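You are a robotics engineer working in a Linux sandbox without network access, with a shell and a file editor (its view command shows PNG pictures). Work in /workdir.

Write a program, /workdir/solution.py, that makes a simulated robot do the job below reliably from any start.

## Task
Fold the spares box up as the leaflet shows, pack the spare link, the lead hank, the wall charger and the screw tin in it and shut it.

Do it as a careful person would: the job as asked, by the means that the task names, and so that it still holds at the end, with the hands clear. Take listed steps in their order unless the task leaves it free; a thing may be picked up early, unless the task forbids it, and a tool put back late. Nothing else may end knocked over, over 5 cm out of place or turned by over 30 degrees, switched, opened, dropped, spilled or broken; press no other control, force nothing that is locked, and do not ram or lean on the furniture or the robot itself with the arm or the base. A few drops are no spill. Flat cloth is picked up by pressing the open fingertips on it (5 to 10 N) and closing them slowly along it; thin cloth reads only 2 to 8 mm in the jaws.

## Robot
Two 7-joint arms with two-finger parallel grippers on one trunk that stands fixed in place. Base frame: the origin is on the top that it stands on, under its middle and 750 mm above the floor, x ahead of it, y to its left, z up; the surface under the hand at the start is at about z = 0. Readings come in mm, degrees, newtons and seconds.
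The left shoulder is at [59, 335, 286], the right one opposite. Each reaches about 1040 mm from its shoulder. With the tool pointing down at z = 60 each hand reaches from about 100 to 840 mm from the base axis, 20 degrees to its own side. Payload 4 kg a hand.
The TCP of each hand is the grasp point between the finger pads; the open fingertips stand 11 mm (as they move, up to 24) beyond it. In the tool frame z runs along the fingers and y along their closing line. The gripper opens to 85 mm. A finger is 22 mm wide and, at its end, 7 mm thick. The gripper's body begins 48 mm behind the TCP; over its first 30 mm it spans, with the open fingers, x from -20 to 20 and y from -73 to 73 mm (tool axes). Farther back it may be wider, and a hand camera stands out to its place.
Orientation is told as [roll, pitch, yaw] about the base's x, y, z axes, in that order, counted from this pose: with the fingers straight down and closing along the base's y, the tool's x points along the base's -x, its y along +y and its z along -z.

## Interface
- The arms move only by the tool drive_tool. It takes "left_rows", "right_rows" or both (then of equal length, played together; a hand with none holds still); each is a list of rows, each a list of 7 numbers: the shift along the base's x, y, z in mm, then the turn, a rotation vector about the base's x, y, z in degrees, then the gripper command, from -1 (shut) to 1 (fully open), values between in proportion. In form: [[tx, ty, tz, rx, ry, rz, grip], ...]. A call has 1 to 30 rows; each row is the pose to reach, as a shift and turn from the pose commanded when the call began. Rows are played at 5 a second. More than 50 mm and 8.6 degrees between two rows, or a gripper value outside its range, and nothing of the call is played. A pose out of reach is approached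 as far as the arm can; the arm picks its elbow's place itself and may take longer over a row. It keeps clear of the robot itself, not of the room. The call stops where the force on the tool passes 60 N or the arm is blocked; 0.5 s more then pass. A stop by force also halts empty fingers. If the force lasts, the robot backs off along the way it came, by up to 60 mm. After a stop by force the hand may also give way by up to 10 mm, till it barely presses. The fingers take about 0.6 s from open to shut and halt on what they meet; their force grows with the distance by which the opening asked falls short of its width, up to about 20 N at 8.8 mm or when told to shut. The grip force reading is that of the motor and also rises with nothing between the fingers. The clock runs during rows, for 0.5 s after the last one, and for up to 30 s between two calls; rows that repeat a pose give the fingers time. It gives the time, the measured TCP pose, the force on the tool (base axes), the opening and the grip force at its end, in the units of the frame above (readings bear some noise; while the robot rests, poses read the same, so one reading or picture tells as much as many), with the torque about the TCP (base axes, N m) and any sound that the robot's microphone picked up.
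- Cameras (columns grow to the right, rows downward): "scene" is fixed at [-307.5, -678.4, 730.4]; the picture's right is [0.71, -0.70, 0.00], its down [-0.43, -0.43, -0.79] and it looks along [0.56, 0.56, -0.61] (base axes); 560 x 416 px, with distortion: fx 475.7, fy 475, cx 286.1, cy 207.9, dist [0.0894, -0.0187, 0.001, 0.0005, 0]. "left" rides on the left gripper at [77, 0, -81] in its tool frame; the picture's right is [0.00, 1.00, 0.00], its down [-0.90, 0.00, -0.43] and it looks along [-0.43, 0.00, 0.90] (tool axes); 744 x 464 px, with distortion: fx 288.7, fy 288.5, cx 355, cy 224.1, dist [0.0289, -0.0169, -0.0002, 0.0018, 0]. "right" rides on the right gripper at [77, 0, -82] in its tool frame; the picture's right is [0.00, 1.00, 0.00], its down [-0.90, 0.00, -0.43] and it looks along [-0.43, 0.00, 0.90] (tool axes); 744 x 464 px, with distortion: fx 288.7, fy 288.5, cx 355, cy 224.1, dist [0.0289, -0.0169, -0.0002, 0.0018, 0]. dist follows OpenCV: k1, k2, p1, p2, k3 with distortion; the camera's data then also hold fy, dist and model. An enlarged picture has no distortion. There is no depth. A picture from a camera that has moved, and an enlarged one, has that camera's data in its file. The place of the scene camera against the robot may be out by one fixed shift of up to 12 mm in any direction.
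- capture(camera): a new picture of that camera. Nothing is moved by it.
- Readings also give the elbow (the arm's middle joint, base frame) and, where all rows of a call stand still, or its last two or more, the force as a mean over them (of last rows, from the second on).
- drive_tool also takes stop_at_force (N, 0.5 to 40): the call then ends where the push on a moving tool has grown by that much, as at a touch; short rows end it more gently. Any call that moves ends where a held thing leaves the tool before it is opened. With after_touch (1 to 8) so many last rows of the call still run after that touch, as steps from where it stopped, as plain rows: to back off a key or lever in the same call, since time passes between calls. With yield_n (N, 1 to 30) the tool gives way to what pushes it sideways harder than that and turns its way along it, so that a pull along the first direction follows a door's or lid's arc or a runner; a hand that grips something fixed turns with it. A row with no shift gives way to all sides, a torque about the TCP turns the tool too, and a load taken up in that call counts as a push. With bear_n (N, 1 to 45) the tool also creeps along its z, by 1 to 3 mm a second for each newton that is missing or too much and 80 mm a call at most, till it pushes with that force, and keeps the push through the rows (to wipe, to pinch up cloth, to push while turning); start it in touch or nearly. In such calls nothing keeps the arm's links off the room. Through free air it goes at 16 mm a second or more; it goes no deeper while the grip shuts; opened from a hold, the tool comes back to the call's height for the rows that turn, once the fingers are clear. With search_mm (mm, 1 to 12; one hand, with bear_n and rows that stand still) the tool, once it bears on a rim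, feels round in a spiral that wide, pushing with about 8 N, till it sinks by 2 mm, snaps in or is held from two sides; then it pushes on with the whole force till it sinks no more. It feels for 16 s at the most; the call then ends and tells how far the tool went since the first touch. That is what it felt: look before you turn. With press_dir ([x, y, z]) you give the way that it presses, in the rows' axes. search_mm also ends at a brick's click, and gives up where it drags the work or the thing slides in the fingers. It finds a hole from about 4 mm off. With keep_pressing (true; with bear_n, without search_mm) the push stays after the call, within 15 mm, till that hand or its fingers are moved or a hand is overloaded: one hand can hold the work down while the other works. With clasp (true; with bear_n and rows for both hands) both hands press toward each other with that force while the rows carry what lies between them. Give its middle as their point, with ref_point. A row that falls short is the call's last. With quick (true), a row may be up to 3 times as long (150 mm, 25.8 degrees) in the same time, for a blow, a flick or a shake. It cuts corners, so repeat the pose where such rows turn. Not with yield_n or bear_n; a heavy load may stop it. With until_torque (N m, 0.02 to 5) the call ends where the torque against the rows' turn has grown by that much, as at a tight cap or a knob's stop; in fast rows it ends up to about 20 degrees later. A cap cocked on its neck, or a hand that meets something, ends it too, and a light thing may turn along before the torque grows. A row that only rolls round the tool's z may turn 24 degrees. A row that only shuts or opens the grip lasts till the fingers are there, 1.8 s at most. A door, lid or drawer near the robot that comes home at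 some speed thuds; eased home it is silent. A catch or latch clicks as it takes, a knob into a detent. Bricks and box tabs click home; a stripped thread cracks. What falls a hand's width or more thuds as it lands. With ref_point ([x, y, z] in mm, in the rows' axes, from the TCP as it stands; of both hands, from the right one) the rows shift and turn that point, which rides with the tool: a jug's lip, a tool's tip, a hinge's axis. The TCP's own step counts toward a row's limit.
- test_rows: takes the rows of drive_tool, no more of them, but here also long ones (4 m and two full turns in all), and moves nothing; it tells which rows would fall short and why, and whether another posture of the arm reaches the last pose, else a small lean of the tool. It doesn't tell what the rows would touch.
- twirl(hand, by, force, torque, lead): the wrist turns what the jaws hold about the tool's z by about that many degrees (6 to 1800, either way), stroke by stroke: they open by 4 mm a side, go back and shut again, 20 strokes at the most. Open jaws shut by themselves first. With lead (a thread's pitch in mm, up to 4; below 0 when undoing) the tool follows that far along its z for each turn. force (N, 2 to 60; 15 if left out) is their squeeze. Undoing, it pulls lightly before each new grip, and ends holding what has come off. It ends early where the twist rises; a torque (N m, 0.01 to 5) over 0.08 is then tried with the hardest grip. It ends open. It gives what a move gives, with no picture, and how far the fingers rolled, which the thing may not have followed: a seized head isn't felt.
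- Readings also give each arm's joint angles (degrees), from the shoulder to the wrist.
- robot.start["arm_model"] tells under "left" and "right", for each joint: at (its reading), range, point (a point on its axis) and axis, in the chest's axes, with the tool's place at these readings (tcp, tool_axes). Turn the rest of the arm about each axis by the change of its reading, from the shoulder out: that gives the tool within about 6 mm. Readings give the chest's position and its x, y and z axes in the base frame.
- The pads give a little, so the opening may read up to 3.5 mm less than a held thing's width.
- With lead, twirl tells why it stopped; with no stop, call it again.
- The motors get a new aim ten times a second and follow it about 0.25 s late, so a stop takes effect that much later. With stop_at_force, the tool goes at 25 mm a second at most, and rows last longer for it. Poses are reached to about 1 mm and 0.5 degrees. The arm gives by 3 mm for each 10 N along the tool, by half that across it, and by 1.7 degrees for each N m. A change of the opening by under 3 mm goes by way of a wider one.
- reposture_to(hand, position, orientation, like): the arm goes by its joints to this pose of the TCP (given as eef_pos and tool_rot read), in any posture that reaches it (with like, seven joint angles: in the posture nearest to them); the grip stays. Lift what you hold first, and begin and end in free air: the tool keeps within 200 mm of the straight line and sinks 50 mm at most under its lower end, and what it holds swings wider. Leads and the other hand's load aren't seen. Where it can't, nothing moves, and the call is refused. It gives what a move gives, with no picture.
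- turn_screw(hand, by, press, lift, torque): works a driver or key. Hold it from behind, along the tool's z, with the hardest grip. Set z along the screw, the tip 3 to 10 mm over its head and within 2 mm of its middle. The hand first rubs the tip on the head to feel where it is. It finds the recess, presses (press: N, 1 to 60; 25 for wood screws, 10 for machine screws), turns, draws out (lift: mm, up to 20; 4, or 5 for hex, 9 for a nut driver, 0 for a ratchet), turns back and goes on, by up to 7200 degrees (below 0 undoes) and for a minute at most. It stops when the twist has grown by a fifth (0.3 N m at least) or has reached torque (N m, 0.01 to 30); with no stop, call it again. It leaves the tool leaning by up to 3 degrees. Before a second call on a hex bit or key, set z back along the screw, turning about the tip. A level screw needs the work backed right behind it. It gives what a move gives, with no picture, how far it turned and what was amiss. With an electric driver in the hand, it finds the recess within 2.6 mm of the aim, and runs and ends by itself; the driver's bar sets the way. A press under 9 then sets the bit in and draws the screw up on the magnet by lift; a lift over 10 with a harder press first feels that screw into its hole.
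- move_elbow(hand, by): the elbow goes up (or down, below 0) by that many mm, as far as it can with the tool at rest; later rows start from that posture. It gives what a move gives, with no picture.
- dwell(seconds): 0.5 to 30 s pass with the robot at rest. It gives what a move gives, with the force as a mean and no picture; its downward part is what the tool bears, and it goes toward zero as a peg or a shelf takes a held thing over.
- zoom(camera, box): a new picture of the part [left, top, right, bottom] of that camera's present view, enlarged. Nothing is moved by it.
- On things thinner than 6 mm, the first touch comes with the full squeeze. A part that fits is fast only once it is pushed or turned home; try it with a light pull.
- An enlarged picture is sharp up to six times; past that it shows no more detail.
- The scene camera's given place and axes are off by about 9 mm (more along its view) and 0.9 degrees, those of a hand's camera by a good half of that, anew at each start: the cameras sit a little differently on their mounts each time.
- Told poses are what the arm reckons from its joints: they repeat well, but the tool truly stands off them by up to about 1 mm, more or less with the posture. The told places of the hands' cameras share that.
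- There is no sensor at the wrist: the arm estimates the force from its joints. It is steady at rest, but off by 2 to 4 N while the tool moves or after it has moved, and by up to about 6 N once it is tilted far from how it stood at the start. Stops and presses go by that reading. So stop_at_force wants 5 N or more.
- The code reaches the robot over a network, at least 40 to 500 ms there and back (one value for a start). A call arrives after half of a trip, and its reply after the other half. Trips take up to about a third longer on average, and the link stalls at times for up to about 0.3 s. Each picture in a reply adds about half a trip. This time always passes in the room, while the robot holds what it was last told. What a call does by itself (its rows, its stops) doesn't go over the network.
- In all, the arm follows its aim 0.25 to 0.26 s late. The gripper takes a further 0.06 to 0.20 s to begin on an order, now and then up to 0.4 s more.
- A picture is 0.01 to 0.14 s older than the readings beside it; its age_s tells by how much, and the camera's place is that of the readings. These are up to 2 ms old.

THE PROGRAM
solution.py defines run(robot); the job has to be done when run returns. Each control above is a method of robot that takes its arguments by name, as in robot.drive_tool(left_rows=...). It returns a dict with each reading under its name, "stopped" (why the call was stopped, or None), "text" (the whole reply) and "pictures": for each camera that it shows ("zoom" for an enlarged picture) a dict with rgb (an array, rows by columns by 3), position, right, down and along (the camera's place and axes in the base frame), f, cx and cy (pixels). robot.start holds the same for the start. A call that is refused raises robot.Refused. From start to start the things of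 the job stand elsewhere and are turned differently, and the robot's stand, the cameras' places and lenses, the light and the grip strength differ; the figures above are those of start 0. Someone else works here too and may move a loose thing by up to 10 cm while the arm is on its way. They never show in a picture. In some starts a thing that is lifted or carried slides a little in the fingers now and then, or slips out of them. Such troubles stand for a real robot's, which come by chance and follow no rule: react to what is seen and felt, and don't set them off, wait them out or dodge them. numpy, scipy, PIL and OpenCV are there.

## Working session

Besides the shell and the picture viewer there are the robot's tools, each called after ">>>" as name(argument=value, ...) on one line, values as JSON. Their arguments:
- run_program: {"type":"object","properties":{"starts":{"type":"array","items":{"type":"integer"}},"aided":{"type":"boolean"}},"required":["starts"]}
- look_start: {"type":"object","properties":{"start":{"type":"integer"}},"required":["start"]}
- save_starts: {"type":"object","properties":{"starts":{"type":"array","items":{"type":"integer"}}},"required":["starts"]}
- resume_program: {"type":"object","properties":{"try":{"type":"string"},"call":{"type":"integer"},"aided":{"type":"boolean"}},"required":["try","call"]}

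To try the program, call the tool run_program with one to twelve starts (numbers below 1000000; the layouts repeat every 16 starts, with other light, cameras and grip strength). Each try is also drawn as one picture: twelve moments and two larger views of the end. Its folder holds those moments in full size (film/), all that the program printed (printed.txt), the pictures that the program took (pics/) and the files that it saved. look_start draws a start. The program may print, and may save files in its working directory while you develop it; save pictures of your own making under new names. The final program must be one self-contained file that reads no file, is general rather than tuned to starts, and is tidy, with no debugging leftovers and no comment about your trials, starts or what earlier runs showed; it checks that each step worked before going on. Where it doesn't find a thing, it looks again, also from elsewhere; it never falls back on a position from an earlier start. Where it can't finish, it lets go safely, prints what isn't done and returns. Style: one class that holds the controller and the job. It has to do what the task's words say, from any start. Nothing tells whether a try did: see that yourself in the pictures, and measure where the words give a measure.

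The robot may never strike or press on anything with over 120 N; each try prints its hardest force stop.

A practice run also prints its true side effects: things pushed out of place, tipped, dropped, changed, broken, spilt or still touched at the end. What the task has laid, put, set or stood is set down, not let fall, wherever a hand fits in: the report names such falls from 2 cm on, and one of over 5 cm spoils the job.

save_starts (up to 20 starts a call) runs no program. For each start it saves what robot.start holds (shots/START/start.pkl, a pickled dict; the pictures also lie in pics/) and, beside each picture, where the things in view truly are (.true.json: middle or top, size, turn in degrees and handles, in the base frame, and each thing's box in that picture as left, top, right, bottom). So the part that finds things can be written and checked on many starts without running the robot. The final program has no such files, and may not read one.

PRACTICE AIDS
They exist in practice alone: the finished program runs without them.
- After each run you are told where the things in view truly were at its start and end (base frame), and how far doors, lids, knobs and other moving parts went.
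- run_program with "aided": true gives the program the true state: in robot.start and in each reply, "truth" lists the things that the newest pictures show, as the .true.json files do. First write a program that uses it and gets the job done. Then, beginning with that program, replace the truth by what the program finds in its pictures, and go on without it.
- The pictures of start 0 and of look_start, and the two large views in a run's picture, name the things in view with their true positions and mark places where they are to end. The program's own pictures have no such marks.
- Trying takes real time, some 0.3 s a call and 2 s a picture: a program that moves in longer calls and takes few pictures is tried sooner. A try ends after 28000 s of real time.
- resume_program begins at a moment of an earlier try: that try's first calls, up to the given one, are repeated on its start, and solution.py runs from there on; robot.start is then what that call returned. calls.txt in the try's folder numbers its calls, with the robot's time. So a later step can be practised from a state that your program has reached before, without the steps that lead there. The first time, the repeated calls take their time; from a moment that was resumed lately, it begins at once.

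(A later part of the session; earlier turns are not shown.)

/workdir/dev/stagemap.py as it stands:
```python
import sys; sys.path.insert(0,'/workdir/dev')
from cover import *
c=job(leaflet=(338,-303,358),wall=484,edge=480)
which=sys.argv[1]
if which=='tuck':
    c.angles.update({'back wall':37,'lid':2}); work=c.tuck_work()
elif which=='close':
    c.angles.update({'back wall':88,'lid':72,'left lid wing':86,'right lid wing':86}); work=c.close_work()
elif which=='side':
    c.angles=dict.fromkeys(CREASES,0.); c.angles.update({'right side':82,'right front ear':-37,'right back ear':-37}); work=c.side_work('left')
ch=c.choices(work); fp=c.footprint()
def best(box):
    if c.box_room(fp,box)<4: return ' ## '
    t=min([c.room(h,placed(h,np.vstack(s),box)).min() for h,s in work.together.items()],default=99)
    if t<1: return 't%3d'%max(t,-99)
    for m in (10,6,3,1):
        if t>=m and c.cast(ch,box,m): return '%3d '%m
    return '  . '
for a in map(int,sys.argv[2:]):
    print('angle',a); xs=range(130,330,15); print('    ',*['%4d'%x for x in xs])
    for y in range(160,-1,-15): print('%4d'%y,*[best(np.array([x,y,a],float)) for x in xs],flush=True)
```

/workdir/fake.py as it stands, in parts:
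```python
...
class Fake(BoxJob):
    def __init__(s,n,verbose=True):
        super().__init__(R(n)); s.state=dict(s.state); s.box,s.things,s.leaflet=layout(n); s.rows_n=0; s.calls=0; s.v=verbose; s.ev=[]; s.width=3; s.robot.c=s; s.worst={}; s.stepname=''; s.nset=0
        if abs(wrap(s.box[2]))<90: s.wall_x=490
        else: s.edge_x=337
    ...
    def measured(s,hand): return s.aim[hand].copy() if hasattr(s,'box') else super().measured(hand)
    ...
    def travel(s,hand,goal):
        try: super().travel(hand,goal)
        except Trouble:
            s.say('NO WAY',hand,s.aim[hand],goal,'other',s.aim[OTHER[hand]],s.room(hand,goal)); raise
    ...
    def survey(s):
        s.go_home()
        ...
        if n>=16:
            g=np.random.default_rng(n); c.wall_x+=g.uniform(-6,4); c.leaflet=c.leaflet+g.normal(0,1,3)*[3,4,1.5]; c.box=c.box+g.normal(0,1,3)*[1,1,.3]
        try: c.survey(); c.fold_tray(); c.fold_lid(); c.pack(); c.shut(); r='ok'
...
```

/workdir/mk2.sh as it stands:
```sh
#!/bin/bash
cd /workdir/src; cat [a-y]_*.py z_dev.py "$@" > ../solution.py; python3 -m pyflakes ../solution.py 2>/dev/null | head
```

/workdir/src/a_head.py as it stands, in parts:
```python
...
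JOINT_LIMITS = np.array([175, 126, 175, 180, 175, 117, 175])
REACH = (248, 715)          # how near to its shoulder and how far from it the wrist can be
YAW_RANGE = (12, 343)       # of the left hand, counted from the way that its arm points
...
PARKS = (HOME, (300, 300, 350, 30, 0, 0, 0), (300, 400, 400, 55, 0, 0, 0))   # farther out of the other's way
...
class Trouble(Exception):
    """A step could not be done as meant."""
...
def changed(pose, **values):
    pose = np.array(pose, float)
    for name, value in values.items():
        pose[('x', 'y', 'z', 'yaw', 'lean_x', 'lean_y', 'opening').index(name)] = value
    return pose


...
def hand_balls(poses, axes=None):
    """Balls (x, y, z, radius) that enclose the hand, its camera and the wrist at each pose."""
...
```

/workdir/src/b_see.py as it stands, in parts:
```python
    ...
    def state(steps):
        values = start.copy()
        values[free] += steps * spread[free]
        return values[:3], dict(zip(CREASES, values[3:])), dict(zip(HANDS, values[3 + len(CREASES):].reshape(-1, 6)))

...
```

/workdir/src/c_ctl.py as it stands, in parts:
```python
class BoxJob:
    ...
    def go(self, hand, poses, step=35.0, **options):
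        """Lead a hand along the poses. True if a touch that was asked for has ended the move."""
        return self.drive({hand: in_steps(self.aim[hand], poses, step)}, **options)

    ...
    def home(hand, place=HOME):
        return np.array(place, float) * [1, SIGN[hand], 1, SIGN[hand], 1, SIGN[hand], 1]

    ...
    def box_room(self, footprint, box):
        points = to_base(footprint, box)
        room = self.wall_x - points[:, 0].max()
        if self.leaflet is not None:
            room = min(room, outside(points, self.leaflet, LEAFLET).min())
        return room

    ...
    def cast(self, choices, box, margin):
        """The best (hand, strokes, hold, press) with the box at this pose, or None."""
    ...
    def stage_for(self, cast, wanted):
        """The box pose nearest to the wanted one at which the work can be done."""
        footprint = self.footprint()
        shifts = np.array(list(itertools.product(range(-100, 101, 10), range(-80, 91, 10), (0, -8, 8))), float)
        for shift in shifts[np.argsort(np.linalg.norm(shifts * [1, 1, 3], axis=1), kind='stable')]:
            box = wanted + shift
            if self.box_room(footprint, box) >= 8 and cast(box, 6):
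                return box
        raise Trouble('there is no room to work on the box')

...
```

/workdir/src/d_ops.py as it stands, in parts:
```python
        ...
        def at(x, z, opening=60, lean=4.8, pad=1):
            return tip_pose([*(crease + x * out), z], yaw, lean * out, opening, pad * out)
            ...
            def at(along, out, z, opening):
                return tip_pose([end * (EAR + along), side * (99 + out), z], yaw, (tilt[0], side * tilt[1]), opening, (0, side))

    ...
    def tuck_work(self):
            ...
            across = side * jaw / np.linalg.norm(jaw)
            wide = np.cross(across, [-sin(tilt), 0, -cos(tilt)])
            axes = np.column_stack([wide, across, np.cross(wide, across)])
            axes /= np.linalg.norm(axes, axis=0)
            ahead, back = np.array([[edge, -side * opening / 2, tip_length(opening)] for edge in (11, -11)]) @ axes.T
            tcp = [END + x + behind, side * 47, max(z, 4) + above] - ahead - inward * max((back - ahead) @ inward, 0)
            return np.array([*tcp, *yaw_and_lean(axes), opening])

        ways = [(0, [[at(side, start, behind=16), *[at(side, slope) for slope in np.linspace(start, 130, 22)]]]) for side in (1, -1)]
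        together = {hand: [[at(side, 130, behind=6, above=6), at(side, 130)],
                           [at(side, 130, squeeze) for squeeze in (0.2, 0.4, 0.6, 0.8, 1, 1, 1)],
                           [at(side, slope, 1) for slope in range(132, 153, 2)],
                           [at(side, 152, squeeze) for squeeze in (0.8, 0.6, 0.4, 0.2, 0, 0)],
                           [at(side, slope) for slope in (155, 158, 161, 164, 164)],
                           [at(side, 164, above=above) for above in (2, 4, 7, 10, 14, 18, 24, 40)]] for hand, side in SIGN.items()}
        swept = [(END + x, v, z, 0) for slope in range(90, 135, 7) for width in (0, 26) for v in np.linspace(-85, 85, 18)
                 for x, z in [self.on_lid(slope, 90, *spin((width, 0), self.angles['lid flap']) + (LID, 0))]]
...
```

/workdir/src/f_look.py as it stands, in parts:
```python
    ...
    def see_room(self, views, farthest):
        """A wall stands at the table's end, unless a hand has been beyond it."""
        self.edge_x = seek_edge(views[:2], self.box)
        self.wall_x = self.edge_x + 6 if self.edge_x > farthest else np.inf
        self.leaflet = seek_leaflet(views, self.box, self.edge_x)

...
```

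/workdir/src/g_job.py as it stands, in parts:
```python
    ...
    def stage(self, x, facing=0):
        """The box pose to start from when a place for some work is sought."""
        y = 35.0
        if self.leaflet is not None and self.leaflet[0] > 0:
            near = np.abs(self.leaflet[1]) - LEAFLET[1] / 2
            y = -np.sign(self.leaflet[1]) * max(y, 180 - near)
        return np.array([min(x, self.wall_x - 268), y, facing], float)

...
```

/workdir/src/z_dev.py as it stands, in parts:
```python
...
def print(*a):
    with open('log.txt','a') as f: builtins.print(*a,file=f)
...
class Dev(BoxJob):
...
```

```bash
cd /workdir; cut -c1-250 runs/078_start0/log.txt | tail -75
```

```text
   8 r swing True [ 385.5 -250.8  330.     0. ] -> [ 210. -190.  330.   -0.   12.   -0.] dt 4.9 e [ 0.1  0.1  0.3  0.  -0.1  0.2] dq [-5.  0. -4. -0. -0.  0.  1.]
  13 l swing True [432.5 157.7 341.8   0.1] -> [210. 190. 330.   0.  12.   0.] dt 3.2 e [-0.4 -0.2 -0.2  0.  -0.   0.2] dq [-1. -0. -0.  0. -0. -0.  0.]
  17 r swing True [ 210. -190.  330.    0.] -> [ 300. -300.  350.  -30.    0.   -0.] dt 2.3 e [ 0.3  0.   0.8 -0.1  0.2 -0.1] dq [ 0.  0.  1. -0. -0.  0.  0.]
  21 l swing True [210. 190. 330.   0.] -> [270. 110. 140.   0.   0.   5.] dt 3.8 e [-0.2  0.2 -0.4  0.  -0.  -0.1] dq [-1.  1. -1. -1.  1.  0. -1.]
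285.0 [26.8, 26.6, -20.2, 136.7, 20.8, 15.5, 115.4] [-0.2 -0.1  0.6 -0.  -0.1  0. ]
274.0 [26.8, 25.9, -19.9, 138.8, 21.2, 14.0, 115.0] [ 0.7  0.4  0.1 -0.  -0.1  0. ]
262.0 [27.3, 25.2, -19.3, 140.9, 21.6, 12.5, 114.4] [ 0.1 -0.5 -0.4  0.  -0.  -0. ]
259.0 [27.3, 24.9, -19.2, 141.6, 21.7, 12.1, 114.3] [-0.2  0.1  0.   0.  -0.  -0.1]
255.0 [27.4, 24.6, -19.0, 142.3, 21.8, 11.6, 114.1] [ 0.2 -0.1  0.   0.  -0.  -0.1]
251.0 [27.6, 24.4, -18.8, 142.9, 22.0, 11.1, 114.0] [ 0.6 -0.5 -0.2  0.  -0.  -0. ]
247.0 [27.7, 24.2, -18.5, 143.7, 22.2, 10.6, 113.8] [ 0.6  0.  -0.4  0.  -0.  -0.1]
244.0 [27.9, 23.9, -18.3, 144.3, 22.3, 10.1, 113.6] [ 0.8  0.1 -0.4  0.  -0.  -0.1]
240.0 [28.0, 23.7, -18.1, 145.0, 22.5, 9.6, 113.5] [ 0.9 -0.1 -0.5  0.  -0.  -0.1]
236.0 [6.5, 30.9, -47.9, 144.9, 65.2, 21.2, 67.8] [ 0.5 -0.3  0.4  0.  -0.  -0.1]
232.0 [-7.7, 59.2, -85.7, 145.0, 78.0, 59.1, 45.9] [ 1.  -0.8  0.6  0.   0.1  0. ]
RES [270. 110.  60.   0.   0.   5.  60.] span 228.57370882211282 234.33963507096462 [-7.7, 59.0, -85.7, 145.0, 78.0, 59.1, 45.8] ['left hand out of reach, approached as far as the arm can: row 1 (row 1: joint 4 at its end (1 is at the shoulder); shor
  48 l swing True [270. 110. 140.   0.] -> [330. 130. 140.   0. -22.   0.] dt 4.2 e [-0.2  0.1 -0.1 -0.1  0.2 -0.2] dq [-1.  1. -0. -1.  0.  1.  0.]
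261.0 [37.7, 25.2, -18.3, 141.2, 88.3, 25.1, 41.5] [-0.2  0.5  0.   0.1  0.1  0.1]
258.0 [37.8, 25.0, -18.4, 141.8, 89.1, 25.1, 40.4] [-0.2 -0.2 -0.2 -0.   0.   0.1]
254.0 [37.6, 24.8, -18.3, 142.6, 90.5, 25.0, 39.0] [ 0.4  0.5 -0.4  0.1 -0.   0.1]
250.0 [37.6, 24.4, -18.5, 143.2, 90.8, 25.0, 38.5] [-0.1  0.1  0.5  0.   0.1 -0. ]
246.0 [37.4, 24.3, -18.5, 143.8, 91.9, 25.0, 37.4] [0.6 0.3 0.2 0.1 0.1 0.1]
242.0 [37.5, 24.1, -18.6, 144.5, 92.8, 25.0, 36.2] [ 0.3 -0.4  0.4 -0.   0.   0.1]
239.0 [29.7, 25.7, -28.9, 145.0, 93.0, 29.9, 35.4] [ 0.3 -0.1 -0.1  0.1  0.1 -0. ]
235.0 [6.6, 40.8, -65.1, 144.9, 90.6, 55.3, 35.4] [1.  0.2 0.1 0.2 0.2 0. ]
231.0 [1.7, 59.7, -86.0, 144.8, 87.4, 81.0, 34.1] [ 1.5 -1.3  0.5  0.   0.5 -0.2]
RES [330. 130.  80.   0. -22.   0.  60.] span 227.36053440898905 235.38317266695253 [1.8, 59.6, -86.0, 144.8, 87.4, 81.0, 34.0] ['left hand out of reach, approached as far as the arm can: row 1 (row 1: joint 4 at its end (1 is at the shoulder); short
  70 l swing True [330. 130. 140.   0.] -> [200.  70. 140.   0.  -6.   0.] dt 4.0 e [ 0.5 -0.3 -0.1 -0.1  0.2  0. ] dq [-0.  1.  0. -1.  0.  0.  1.]
285.0 [53.0, 24.2, -18.0, 137.0, 37.1, 21.6, 76.0] [ 0.1  0.3 -0.3 -0.1  0.   0.1]
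273.0 [53.2, 23.2, -17.6, 139.1, 37.7, 20.5, 75.1] [ 0.1  0.2  0.7 -0.1  0.   0.1]
262.0 [53.9, 22.4, -16.7, 141.1, 38.8, 19.1, 73.9] [-0.  -0.4  0.  -0.1  0.   0.1]
258.0 [54.1, 22.2, -16.4, 141.7, 39.1, 18.7, 73.6] [ 0.  -0.4 -0.3 -0.1  0.1  0. ]
255.0 [54.3, 21.9, -16.0, 142.5, 39.5, 18.0, 73.1] [ 0.1  0.2 -0.2 -0.1  0.1  0.1]
251.0 [54.5, 21.6, -15.7, 143.1, 39.8, 17.7, 72.8] [ 0.1 -0.4 -0.4 -0.1  0.1  0.1]
247.0 [54.9, 21.4, -15.3, 143.8, 40.3, 17.2, 72.3] [ 0.1 -0.6 -0.4 -0.1  0.1  0.1]
243.0 [55.0, 20.9, -15.1, 144.6, 40.5, 16.8, 72.0] [ 0.   0.4  0.3 -0.1  0.1  0.1]
240.0 [50.4, 21.4, -20.9, 145.0, 46.5, 18.1, 65.5] [ 0.1  0.1 -0.2 -0.1  0.1  0. ]
236.0 [28.0, 29.8, -52.3, 144.9, 66.1, 32.1, 42.0] [ 0.4 -0.3  0.1  0.  -0.1 -0. ]
232.0 [16.1, 55.1, -85.3, 144.9, 73.9, 65.0, 24.4] [ 0.6 -1.  -0.2  0.   0.1 -0.4]
RES [200.  70.  70.   0.  -6.   0.   0.] span 228.64402054342838 233.69797901504592 [16.1, 54.9, -85.4, 145.1, 74.1, 64.9, 24.1] ['left hand out of reach, approached as far as the arm can: row 1 (row 1: joint 4 at its end (1 is at the shoulder); shor
  97 l swing True [200.  70. 140.   0.] -> [240. 120. 140. 180.   0.   0.] dt 6.4 e [ 0.5 -0.3 -0.3 -0.1 -0.2  0.1] dq [-1.  1. -1. -1.  1. -0. -1.]
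275.0 [38.1, 27.1, -14.2, 138.9, 23.9, 16.0, -73.8] [-0.2 -0.1  0.   0.  -0.  -0. ]
263.0 [38.8, 26.4, -13.3, 141.0, 24.3, 14.4, -74.3] [ 0.3 -0.  -0.1  0.  -0.  -0. ]
259.0 [39.1, 26.3, -12.9, 141.6, 24.4, 13.9, -74.5] [-0.1 -0.1 -0.4  0.  -0.  -0. ]
255.0 [39.3, 26.1, -12.6, 142.4, 24.6, 13.3, -74.6] [ 0.   0.1 -0.6  0.  -0.  -0. ]
252.0 [39.5, 25.6, -12.5, 143.0, 24.6, 13.0, -74.7] [ 0.  -0.5  0.4  0.  -0.  -0. ]
248.0 [39.7, 25.5, -12.1, 143.8, 24.8, 12.3, -74.9] [-0.1 -0.3  0.3  0.  -0.  -0. ]
244.0 [40.0, 25.3, -11.6, 144.5, 25.0, 11.7, -75.0] [ 0.   0.5  0.   0.  -0.  -0. ]
240.0 [36.5, 25.7, -16.4, 145.0, 34.8, 12.4, -85.5] [ 0.1 -0.6  0.1  0.  -0.  -0. ]
236.0 [14.0, 33.7, -47.6, 145.0, 67.4, 26.4, -121.4] [ 0.2  0.2  0.   0.  -0.  -0. ]
233.0 [0.2, 62.5, -85.5, 145.1, 76.7, 65.3, -141.2] [ 0.7 -1.   0.2 -0.   0.1 -0.1]
RES [240. 120.  50. 180.   0.   0.  40.] span 228.7179266121167 234.48840151605947 [0.2, 62.5, -85.5, 145.1, 76.7, 65.3, -141.2] ['left hand out of reach, approached as far as the arm can: row 1 (row 1: joint 4 at its end (1 is at the shoulder); shor
```

```bash
cd /workdir; cat > src/t10c.py <<'EOF'
def run(robot):
    c=Dev(robot); c.verbose=False; c.survey(); c.travel('right',c.home('right',PARKS[1]))
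    for p in ([400,120,60,0,0,0,63],[410,120,60,90,0,0,0],[440,120,80,0,-35,0,0],[360,120,60,180,0,0,0]):
        p=np.array(p,float); c.travel('left',p)
        hit=c.go('left',[changed(p,x=p[0]+70)],8,stop_at_force=5); m=c.measured('left'); b=hand_balls(m)[0]
        print('RES',p,hit,m,c.state['left_wrist_force'],'model reach',(b[:,0]+b[:,3]).max().round(1),'ball',(b[:,0]+b[:,3]).argmax(),'wall',c.wall_x)
        c.go('left',[p])
EOF
./mk2.sh t10c.py
```

```text
(no output)
```

>>> run_program(starts=[1,17,0], aided=true)

```text
start 1: the program ran to its end; ended at 141 s after 52 calls; force stops 0; side effects: none; picture: runs/079_start1/film.png
truly, at the start (base frame, mm): spares box middle [194.0, 44.0, 2.0], turned -90.0 degrees; spare link middle [9.0, 217.0, 8.0], turned 17.0 degrees; spares box inside top [196.0, 44.0, 3.0], turned -90.0 degrees; lead hank middle [254.0, 259.0, 11.0], turned 26.0 degrees; wall charger middle [68.0, -147.0, 11.0], turned -50.0 degrees; screw tin middle [149.0, -161.0, 9.0], turned -74.0 degrees; spares box right lid wing middle [363.0, -63.0, 2.0], turned to 0.0 degrees (shut 90.0, open 0.0); spares box lid middle [361.0, 43.0, 2.0], turned to -0.0 degrees (shut 90.0, open 0.0); spares box lid flap middle [437.0, 43.0, 2.0], turned to 0.0 degrees (shut 90.0, open 0.0); spares box right back ear middle [279.0, -71.0, 2.0], turned to 0.0 degrees (shut 90.0, open 0.0); spares box back wall middle [280.0, 44.0, 2.0], turned to -0.0 degrees (shut 90.0, open 0.0); spares box left lid wing middle [364.0, 149.0, 2.0], turned to 0.0 degrees (shut 90.0, open 0.0); spares box right side middle [194.0, -71.0, 2.0], turned to 0.0 degrees (shut 90.0, open 0.0); spares box left back ear middle [280.0, 159.0, 2.0],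 turned to 0.0 degrees (shut 90.0, open 0.0); box leaflet middle [340.0, -305.0, 133.0], turned -92.0 degrees; spares box left side middle [195.0, 160.0, 2.0], turned to 0.0 degrees (shut 90.0, open 0.0)
truly, at the end (base frame, mm): spares box middle [194.0, 44.0, 2.0], turned -90.0 degrees; spare link middle [9.0, 217.0, 8.0], turned 17.0 degrees; spares box inside top [196.0, 44.0, 3.0], turned -90.0 degrees; lead hank middle [254.0, 259.0, 11.0], turned 26.0 degrees; wall charger middle [68.0, -147.0, 11.0], turned -50.0 degrees; screw tin middle [149.0, -161.0, 9.0], turned -74.0 degrees; spares box left lid wing middle [364.0, 149.0, 2.0], turned to 0.0 degrees (shut 90.0, open 0.0); spares box lid middle [361.0, 43.0, 2.0], turned to -0.0 degrees (shut 90.0, open 0.0); spares box left back ear middle [280.0, 159.0, 2.0], turned to 0.0 degrees (shut 90.0, open 0.0); spares box lid flap middle [437.0, 43.0, 2.0], turned to 0.0 degrees (shut 90.0, open 0.0); spares box back wall middle [280.0, 44.0, 2.0], turned to -0.0 degrees (shut 90.0, open 0.0); spares box left side middle [195.0, 160.0, 2.0], turned to 0.0 degrees (shut 90.0, open 0.0); spares box right lid wing middle [363.0, -63.0, 2.0], turned to 0.0 degrees (shut 90.0, open 0.0); spares box right back ear middle [279.0, -71.0, 2.0], turned to 0.0 degrees (shut 90.0, open 0.0); spares box right side middle [194.0, -71.0, 2.0], turned to 0.0 degrees (shut 90.0, open 0.0); spares box left front ear middle [108.0, 160.0, 2.0], turned to 0.0 degrees (shut 90.0, open 0.0)
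truly, parts that move: spares box right lid wing turns from 90 (shut) to 0 (open) degrees: 0 at the start, 0 to 0 on the way, 0 at the end; spares box lid turns from 90 (shut) to 0 (open) degrees: -0 at the start, -0 to -0 on the way, -0 at the end; spares box lid flap turns from 90 (shut) to 0 (open) degrees: 0 at the start, 0 to 0 on the way, 0 at the end; spares box right back ear turns from 90 (shut) to 0 (open) degrees: 0 at the start, 0 to 0 on the way, 0 at the end; spares box back wall turns from 90 (shut) to 0 (open) degrees: -0 at the start, -0 to -0 on the way, -0 at the end; spares box left lid wing turns from 90 (shut) to 0 (open) degrees: 0 at the start, 0 to 0 on the way, 0 at the end; spares box right side turns from 90 (shut) to 0 (open) degrees: 0 at the start, 0 to 0 on the way, 0 at the end; spares box left back ear turns from 90 (shut) to 0 (open) degrees: 0 at the start, 0 to 0 on the way, 0 at the end

start 17: the program ran to its end; ended at 163 s after 53 calls; force stops 0; side effects: none; picture: runs/079_start17/film.png
truly, at the start (base frame, mm): spares box middle [194.0, 44.0, 2.0], turned -90.0 degrees; spare link middle [9.0, 217.0, 8.0], turned 17.0 degrees; spares box inside top [196.0, 44.0, 3.0], turned -90.0 degrees; lead hank middle [254.0, 259.0, 11.0], turned 26.0 degrees; wall charger middle [68.0, -147.0, 11.0], turned -50.0 degrees; screw tin middle [149.0, -161.0, 9.0], turned -74.0 degrees; spares box right lid wing middle [363.0, -63.0, 2.0], turned to 0.0 degrees (shut 90.0, open 0.0); spares box lid middle [361.0, 43.0, 2.0], turned to -0.0 degrees (shut 90.0, open 0.0); spares box lid flap middle [437.0, 43.0, 2.0], turned to 0.0 degrees (shut 90.0, open 0.0); spares box right back ear middle [279.0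, -71.0, 2.0], turned to 0.0 degrees (shut 90.0, open 0.0); spares box back wall middle [280.0, 44.0, 2.0], turned to -0.0 degrees (shut 90.0, open 0.0); spares box left lid wing middle [364.0, 149.0, 2.0], turned to 0.0 degrees (shut 90.0, open 0.0); spares box right side middle [194.0, -71.0, 2.0], turned to 0.0 degrees (shut 90.0, open 0.0); spares box left back ear middle [280.0, 159.0, 2.0], turned to 0.0 degrees (shut 90.0, open 0.0); box leaflet middle [340.0, -305.0, 133.0], turned -92.0 degrees; spares box left side middle [195.0, 160.0, 2.0], turned to 0.0 degrees (shut 90.0, open 0.0)
truly, at the end (base frame, mm): spares box middle [194.0, 44.0, 2.0], turned -90.0 degrees; spare link middle [9.0, 217.0, 8.0], turned 17.0 degrees; spares box inside top [196.0, 44.0, 3.0], turned -90.0 degrees; lead hank middle [254.0, 259.0, 11.0], turned 26.0 degrees; wall charger middle [68.0, -147.0, 11.0], turned -50.0 degrees; screw tin middle [149.0, -161.0, 9.0], turned -74.0 degrees; spares box left lid wing middle [364.0, 149.0, 2.0], turned to 0.0 degrees (shut 90.0, open 0.0); spares box lid middle [361.0, 43.0, 2.0], turned to -0.0 degrees (shut 90.0, open 0.0); spares box left back ear middle [280.0, 159.0, 2.0], turned to 0.0 degrees (shut 90.0, open 0.0); spares box lid flap middle [437.0, 43.0, 2.0], turned to 0.0 degrees (shut 90.0, open 0.0); spares box back wall middle [280.0, 44.0, 2.0], turned to -0.0 degrees (shut 90.0, open 0.0); spares box left side middle [195.0, 160.0, 2.0], turned to 0.0 degrees (shut 90.0, open 0.0); spares box right lid wing middle [363.0, -63.0, 2.0], turned to 0.0 degrees (shut 90.0, open 0.0); spares box right back ear middle [279.0, -71.0, 2.0], turned to 0.0 degrees (shut 90.0, open 0.0); spares box right side middle [194.0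, -71.0, 2.0], turned to 0.0 degrees (shut 90.0, open 0.0); spares box left front ear middle [108.0, 160.0, 2.0], turned to 0.0 degrees (shut 90.0, open 0.0)
truly, parts that move: spares box right lid wing turns from 90 (shut) to 0 (open) degrees: 0 at the start, 0 to 0 on the way, 0 at the end; spares box lid turns from 90 (shut) to 0 (open) degrees: -0 at the start, -0 to -0 on the way, -0 at the end; spares box lid flap turns from 90 (shut) to 0 (open) degrees: 0 at the start, 0 to 0 on the way, 0 at the end; spares box right back ear turns from 90 (shut) to 0 (open) degrees: 0 at the start, 0 to 0 on the way, 0 at the end; spares box back wall turns from 90 (shut) to 0 (open) degrees: -0 at the start, -0 to -0 on the way, -0 at the end; spares box left lid wing turns from 90 (shut) to 0 (open) degrees: 0 at the start, 0 to 0 on the way, 0 at the end; spares box right side turns from 90 (shut) to 0 (open) degrees: 0 at the start, 0 to 0 on the way, 0 at the end; spares box left back ear turns from 90 (shut) to 0 (open) degrees: 0 at the start, 0 to 0 on the way, 0 at the end

start 0: the program ran to its end; ended at 170 s after 53 calls; force stops 0; side effects: none; picture: runs/079_start0/film.png
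truly, at the start (base frame, mm): spares box middle [169.0, -8.0, 2.0], turned -86.0 degrees; spare link middle [83.0, 185.0, 8.0], turned 21.0 degrees; spares box inside top [171.0, -8.0, 3.0], turned -86.0 degrees; lead hank middle [213.0, 215.0, 11.0], turned -23.0 degrees; wall charger middle [30.0, -215.0, 11.0], turned -66.0 degrees; box leaflet middle [352.0, -424.0, 133.0], turned -91.0 degrees; spares box right lid wing middle [344.0, -103.0, 2.0], turned to 0.0 degrees (shut 90.0, open 0.0); spares box left lid wing middle [331.0, 109.0, 2.0], turned to 0.0 degrees (shut 90.0, open 0.0); spares box right back ear middle [261.0, -118.0, 2.0], turned to 0.0 degrees (shut 90.0, open 0.0); spares box lid flap middle [411.0, 7.0, 2.0], turned to 0.0 degrees (shut 90.0, open 0.0); spares box lid middle [335.0, 3.0, 2.0], turned to -0.0 degrees (shut 90.0, open 0.0); spares box left back ear middle [246.0, 113.0, 2.0], turned to 0.0 degrees (shut 90.0, open 0.0); spares box right side middle [176.0, -123.0, 2.0], turned to 0.0 degrees (shut 90.0, open 0.0); spares box back wall middle [255.0, -2.0, 2.0], turned to -0.0 degrees (shut 90.0, open 0.0); spares box left side middle [162.0, 107.0, 2.0], turned to 0.0 degrees (shut 90.0, open 0.0); spares box right front ear middle [90.0, -129.0, 2.0], turned to 0.0 degrees (shut 90.0, open 0.0)
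truly, at the end (base frame, mm): spares box middle [169.0, -8.0, 2.0], turned -86.0 degrees; spare link middle [83.0, 185.0, 8.0], turned 21.0 degrees; spares box inside top [171.0, -8.0, 3.0], turned -86.0 degrees; lead hank middle [213.0, 215.0, 11.0], turned -23.0 degrees; wall charger middle [30.0, -215.0, 11.0], turned -66.0 degrees; screw tin middle [110.0, -235.0, 9.0], turned -73.0 degrees; spares box left lid wing middle [331.0, 109.0, 2.0], turned to 0.0 degrees (shut 90.0, open 0.0); spares box left back ear middle [246.0, 113.0, 2.0], turned to 0.0 degrees (shut 90.0, open 0.0); spares box lid middle [335.0, 3.0, 2.0], turned to -0.0 degrees (shut 90.0, open 0.0); spares box lid flap middle [411.0, 7.0, 2.0], turned to 0.0 degrees (shut 90.0, open 0.0); spares box back wall middle [255.0, -2.0, 2.0], turned to -0.0 degrees (shut 90.0, open 0.0); spares box left side middle [162.0, 107.0, 2.0], turned to 0.0 degrees (shut 90.0, open 0.0); spares box right lid wing middle [344.0, -103.0, 2.0], turned to 0.0 degrees (shut 90.0, open 0.0); spares box right back ear middle [261.0, -118.0, 2.0], turned to 0.0 degrees (shut 90.0, open 0.0); spares box left front ear middle [75.0, 102.0, 2.0], turned to 0.0 degrees (shut 90.0, open 0.0); box leaflet middle [352.0, -424.0, 133.0], turned -91.0 degrees
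truly, parts that move: spares box right lid wing turns from 90 (shut) to 0 (open) degrees: 0 at the start, 0 to 0 on the way, 0 at the end; spares box left lid wing turns from 90 (shut) to 0 (open) degrees: 0 at the start, 0 to 0 on the way, 0 at the end; spares box right back ear turns from 90 (shut) to 0 (open) degrees: 0 at the start, 0 to 0 on the way, 0 at the end; spares box lid flap turns from 90 (shut) to 0 (open) degrees: 0 at the start, 0 to 0 on the way, 0 at the end; spares box lid turns from 90 (shut) to 0 (open) degrees: -0 at the start, -0 to -0 on the way, -0 at the end; spares box left back ear turns from 90 (shut) to 0 (open) degrees: 0 at the start, 0 to 0 on the way, 0 at the end; spares box right side turns from 90 (shut) to 0 (open) degrees: 0 at the start, 0 to 0 on the way, 0 at the end; spares box back wall turns from 90 (shut) to 0 (open) degrees: -0 at the start, -0 to -0 on the way, -0 at the end
```

```bash
cd /workdir; grep -hE "RES|^survey" runs/079_start*/log.txt | cut -c1-170
```

```text
survey [168.8  -8.4   3.6] err [-0.1 -0.3  0. ] edge 484.0 490.0 leaflet [ 350.1 -423.2  358. ] [352.0, -424.0, 133.0] {'left': array([ 6. , -0.5, -2.2,  0.2, -0.3, -0.2]
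RES [400. 120.  60.   0.   0.   0.  63.] True [447.5 120.4  60.4  -0.   -0.1   0.1  63. ] [-0.5, 0.7, 0.6] model reach 509.4 ball 6 wall 490.0
RES [410. 120.  60.  90.   0.   0.   0.] True [439.9 120.   59.8  89.8  -0.1  -0.1   0. ] [-1.0, 1.2, 1.0] model reach 506.8 ball 23 wall 490.0
RES [440. 120.  80.   0. -35.   0.   0.] True [478.2 119.4  79.5  -0.2 -35.2  -0.    0. ] [0.7, 0.5, 1.7] model reach 496.8 ball 10 wall 490.0
RES [360. 120.  60. 180.   0.   0.   0.] True [403.9 120.5  59.8 180.2  -0.    0.1   0. ] [0.0, 1.1, 1.9] model reach 507.9 ball 8 wall 490.0
survey [194.6  44.7  -0.2] err [0.2 0.3 0.2] edge 482.0 488.0 leaflet [ 338.1 -306.2  358. ] [340.0, -305.0, 133.0] {'left': array([ 3. , -5.5, 11. ,  0.2, -0.3,  0.1]), 
RES [400. 120.  60.   0.   0.   0.  63.] True [446.8 120.5  59.6   0.1  -0.3  -0.1  63. ] [-0.7, 0.5, 1.6] model reach 508.4 ball 6 wall 488.0
RES [410. 120.  60.  90.   0.   0.   0.] True [438.1 120.5  59.7  89.8   0.    0.1   0. ] [1.2, 1.2, 1.7] model reach 505.1 ball 23 wall 488.0
RES [440. 120.  80.   0. -35.   0.   0.] True [476.8 119.6  79.7  -0.1 -34.8  -0.1   0. ] [-1.5, 1.2, -0.1] model reach 495.3 ball 10 wall 488.0
RES [360. 120.  60. 180.   0.   0.   0.] True [403.  120.4  59.5 180.1  -0.1  -0.2   0. ] [0.4, -0.3, 2.1] model reach 506.8 ball 8 wall 488.0
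survey [192.6  45.5  -0.2] err [-1.8  1.1  0.2] edge 480.0 486.0 leaflet [ 338.1 -303.2  358. ] [340.0, -305.0, 133.0] {'left': array([ 3.5, -1.8, -6.6, -0.3, -0.1, -0.3]
RES [400. 120.  60.   0.   0.   0.  63.] True [446.8 120.7  60.2   0.2  -0.1  -0.   63. ] [2.0, 2.1, -0.8] model reach 508.7 ball 6 wall 486.0
RES [410. 120.  60.  90.   0.   0.   0.] True [438.6 120.4  60.2  89.9  -0.1  -0.1   0. ] [0.2, 0.9, -0.5] model reach 505.5 ball 23 wall 486.0
RES [440. 120.  80.   0. -35.   0.   0.] True [476.6 119.5  80.1  -0.3 -34.8   0.    0. ] [0.4, 1.7, -0.5] model reach 495.1 ball 10 wall 486.0
RES [360. 120.  60. 180.   0.   0.   0.] True [402.8 120.   60.4 180.1  -0.    0.1   0. ] [0.7, 0.5, -0.3] model reach 506.8 ball 8 wall 486.0
```

```bash
cd /workdir; python3 - <<'EOF'
p='src/a_head.py'; s=open(p).read()
s=s.replace("REACH = (248, 715)","REACH = (244, 715)")
open(p,'w').write(s)
p='src/f_look.py'; s=open(p).read()
s=s.replace("self.wall_x = self.edge_x + 6 if","self.wall_x = self.edge_x + 14 if")
open(p,'w').write(s)
p='src/d_ops.py'; s=open(p).read()
s=s.replace("at(side, start, behind=16)","at(side, start, behind=12)")
open(p,'w').write(s)
p='src/c_ctl.py'; s=open(p).read()
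old=s[s.index("        shifts = np.array(list(itertools.product(range(-100"):s.index("        raise Trouble('there is no room")]
new='''        for margin, step in ((6, 10), (3, 5)):
            shifts = np.array(list(itertools.product(range(-100, 101, step), range(-90, 91, step), (0, -8, 8, -16, 16))), float)
            for shift in shifts[np.argsort(np.linalg.norm(shifts * [1, 1, 3], axis=1), kind='stable')]:
                box = wanted + shift
                if self.box_room(footprint, box) >= margin + 2 and cast(box, margin):
                    return box
'''
s=s.replace(old,new)
open(p,'w').write(s)
p='src/g_job.py'; s=open(p).read()
s=s.replace("min(x, self.wall_x - 268)","min(x, self.wall_x - 274)")
open(p,'w').write(s)
EOF
./mk2.sh t4.py; sed -i 's/wall=484,edge=480/wall=494,edge=480/' dev/stagemap.py; sed -i 's/s.wall_x=490/s.wall_x=497; s.edge_x=483/; s/g.uniform(-6,4)/g.uniform(-5,4)/' fake.py; (timeout 550 python3 dev/stagemap.py tuck -8 0 8 > /tmp/c1.txt 2>&1; timeout 550 python3 dev/stagemap.py side -16 -8 0 >> /tmp/c1.txt 2>&1 ) & timeout 550 python3 fake.py 1 17 33 49 65 81 > /tmp/c2.txt 2>&1; wait; grep -vE "^ *(160|145|130|115) " /tmp/c1.txt; cat /tmp/c2.txt | cut -c1-220
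```

```text
angle -8
 100 t-61 t-51 t-40 t-29 t-18 t -6   .    .    .    .    .   ##   ##   ## 
  85 t-53 t-43 t-33 t-23 t-11 t  0   .    .    .    .    .   ##   ##   ## 
  70 t-44 t-35 t-26 t-15 t -4   1    .    .    .    .    .   ##   ##   ## 
  55 t-35 t-26 t-17 t -7   .    1    .    .    .    .    .   ##   ##   ## 
  40  ##   ##   ##   ##   ##   ##   ##   ##   ##   ##   ##   ##   ##   ## 
  25  ##   ##   ##   ##   ##   ##   ##   ##   ##   ##   ##   ##   ##   ## 
  10  ##   ##   ##   ##   ##   ##   ##   ##   ##   ##   ##   ##   ##   ## 
angle 0
 100 t-75 t-66 t-57 t-46 t-35 t-24 t-12 t  0   .    .    .    .   ##   ## 
  85 t-67 t-59 t-49 t-39 t-29 t-18 t -6   .    .    .    .    .   ##   ## 
  70 t-59 t-50 t-41 t-32 t-21 t-11 t  0   .    .    .    .    .   ##   ## 
  55 t-49 t-41 t-33 t-23 t-13 t -3   .    .    .    .  t -4 t-11  ##   ## 
  40 t-39 t-32 t-23 t-14 t -5   3    .    .  t  0 t -4 t -8 t-20  ##   ## 
  25  ##   ##   ##   ##   ##    3  t -4 t -9 t-14 t-18 t-22 t-26  ##   ## 
  10  ##   ##   ##   ##   ##   ##   ##   ##   ##   ##   ##   ##   ##   ## 
angle 8
 100 t-87 t-80 t-71 t-61 t-51 t-40 t-29 t-17 t -5   .    .   ##   ##   ## 
  85 t-79 t-72 t-63 t-54 t-44 t-34 t-23 t-11 t  0   .    .   ##   ##   ## 
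  70 t-70 t-63 t-55 t-46 t-37 t-27 t-16 t -5   .    .  t  0  ##   ##   ## 
  55 t-60 t-53 t-46 t-37 t-28 t-19 t -8   .    .  t -3 t-12  ##   ##   ## 
  40 t-50 t-43 t-36 t-28 t-19 t-10 t  0   .    .  t -9 t-20  ##   ##   ## 
  25 t-38 t-32 t-26 t-18 t-10 t -1   1  t -4 t -9 t-17 t-24  ##   ##   ## 
  10  ##   ##   ##   ##   ##   ##   ##   ##   ##   ##   ##   ##   ##   ## 
angle -16
 100   .    .    .    .    .   10   10   ##   ##   ##   ##   ##   ##   ## 
  85  ##   ##   ##   ##   ##   10   10   ##   ##   ##   ##   ##   ##   ## 
  70  ##   ##   ##   ##   ##   ##   ##   ##   ##   ##   ##   ##   ##   ## 
  55  ##   ##   ##   ##   ##   ##   ##   ##   ##   ##   ##   ##   ##   ## 
  40  ##   ##   ##   ##   ##   ##   ##   ##   ##   ##   ##   ##   ##   ## 
  25  ##   ##   ##   ##   ##   ##   ##   ##   ##   ##   ##   ##   ##   ## 
  10  ##   ##   ##   ##   ##   ##   ##   ##   ##   ##   ##   ##   ##   ## 
angle -8
 100   .    .    .    .    .    .    3   ##   ##   ##   ##   ##   ##   ## 
  85   .    .    .    .    .    .   10   ##   ##   ##   ##   ##   ##   ## 
  70   .    .    .    .    .    3   10   ##   ##   ##   ##   ##   ##   ## 
  55  ##   ##   ##   ##   ##   ##   ##   ##   ##   ##   ##   ##   ##   ## 
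  40  ##   ##   ##   ##   ##   ##   ##   ##   ##   ##   ##   ##   ##   ## 
  25  ##   ##   ##   ##   ##   ##   ##   ##   ##   ##   ##   ##   ##   ## 
  10  ##   ##   ##   ##   ##   ##   ##   ##   ##   ##   ##   ##   ##   ## 
angle 0
 100   .    .    .    .    .    .    .   ##   ##   ##   ##   ##   ##   ## 
  85   .    .    .    .    .    .    .   ##   ##   ##   ##   ##   ##   ## 
  70   .    .    .    .    .    .    .   ##   ##   ##   ##   ##   ##   ## 
  55   .    .    .    .    .    .    3   ##   ##   ##   ##   ##   ##   ## 
  40  ##   ##   ##   ##   ##   ##   ##   ##   ##   ##   ##   ##   ##   ## 
  25  ##   ##   ##   ##   ##   ##   ##   ##   ##   ##   ##   ##   ##   ## 
  10  ##   ##   ##   ##   ##   ##   ##   ##   ##   ##   ##   ##   ##   ## 
1 ok calls 374 rows 1268 cpu 31 [199.  35.   0.] ['move', 'move', 'move', 'move', 'link', 'hank', 'charger', 'tin', 'move'] settles 117
       lim 0 front wall left [177.  89.  54. 270.  -9.   0.  60.] [  85.   25.   14.  142.   13.   11. -175.]
17 ok calls 374 rows 1267 cpu 27 [209.   42.8   0. ] ['move', 'move', 'move', 'move', 'link', 'hank', 'charger', 'tin', 'move'] settles 117
       lim 0 inner wall left [147.  73.  38. 270.  14.   0.  60.] [ 27.  41. -43. 132.  34.  26. 175.]
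33 ok calls 389 rows 1290 cpu 28 [199.   37.4   0. ] ['move', 'move', 'move', 'move', 'move', 'link', 'hank', 'charger', 'tin', 'move'] settles 126
       lim 0 inner wall left [147.  77.  38. 270.  14.   0.  60.] [ 26.  41. -43. 133.  34.  26. 175.]
49 ok calls 384 rows 1289 cpu 28 [199.  36.   0.] ['move', 'move', 'move', 'move', 'move', 'link', 'hank', 'charger', 'tin', 'move'] settles 121
       lim 0 inner wall left [138.  76.  35. 270.  14.   0.  60.] [ 29.  41. -41. 133.  33.  24. 175.]
65 ok calls 380 rows 1291 cpu 34 [204.  45.   0.] ['move', 'move', 'move', 'move', 'move', 'link', 'hank', 'charger', 'tin', 'move'] settles 117
       lim 0 inner wall left [136.  80.  35. 270.  14.   0.  60.] [ 30.  40. -40. 134.  33.  23. 175.]
81 ok calls 365 rows 1244 cpu 30 [199.   32.1   0. ] ['move', 'move', 'move', 'link', 'hank', 'charger', 'tin', 'move'] settles 114
       lim 0 front wall left [134.  86. 240. 270.  -5.   0.   0.] [134.  86. 140. 270.  -5.   0.  68.] [  79.   -3.    0.  123.    5.   59. -171.] [  79.    9.    1.  135.    8.   36. -175.]
```

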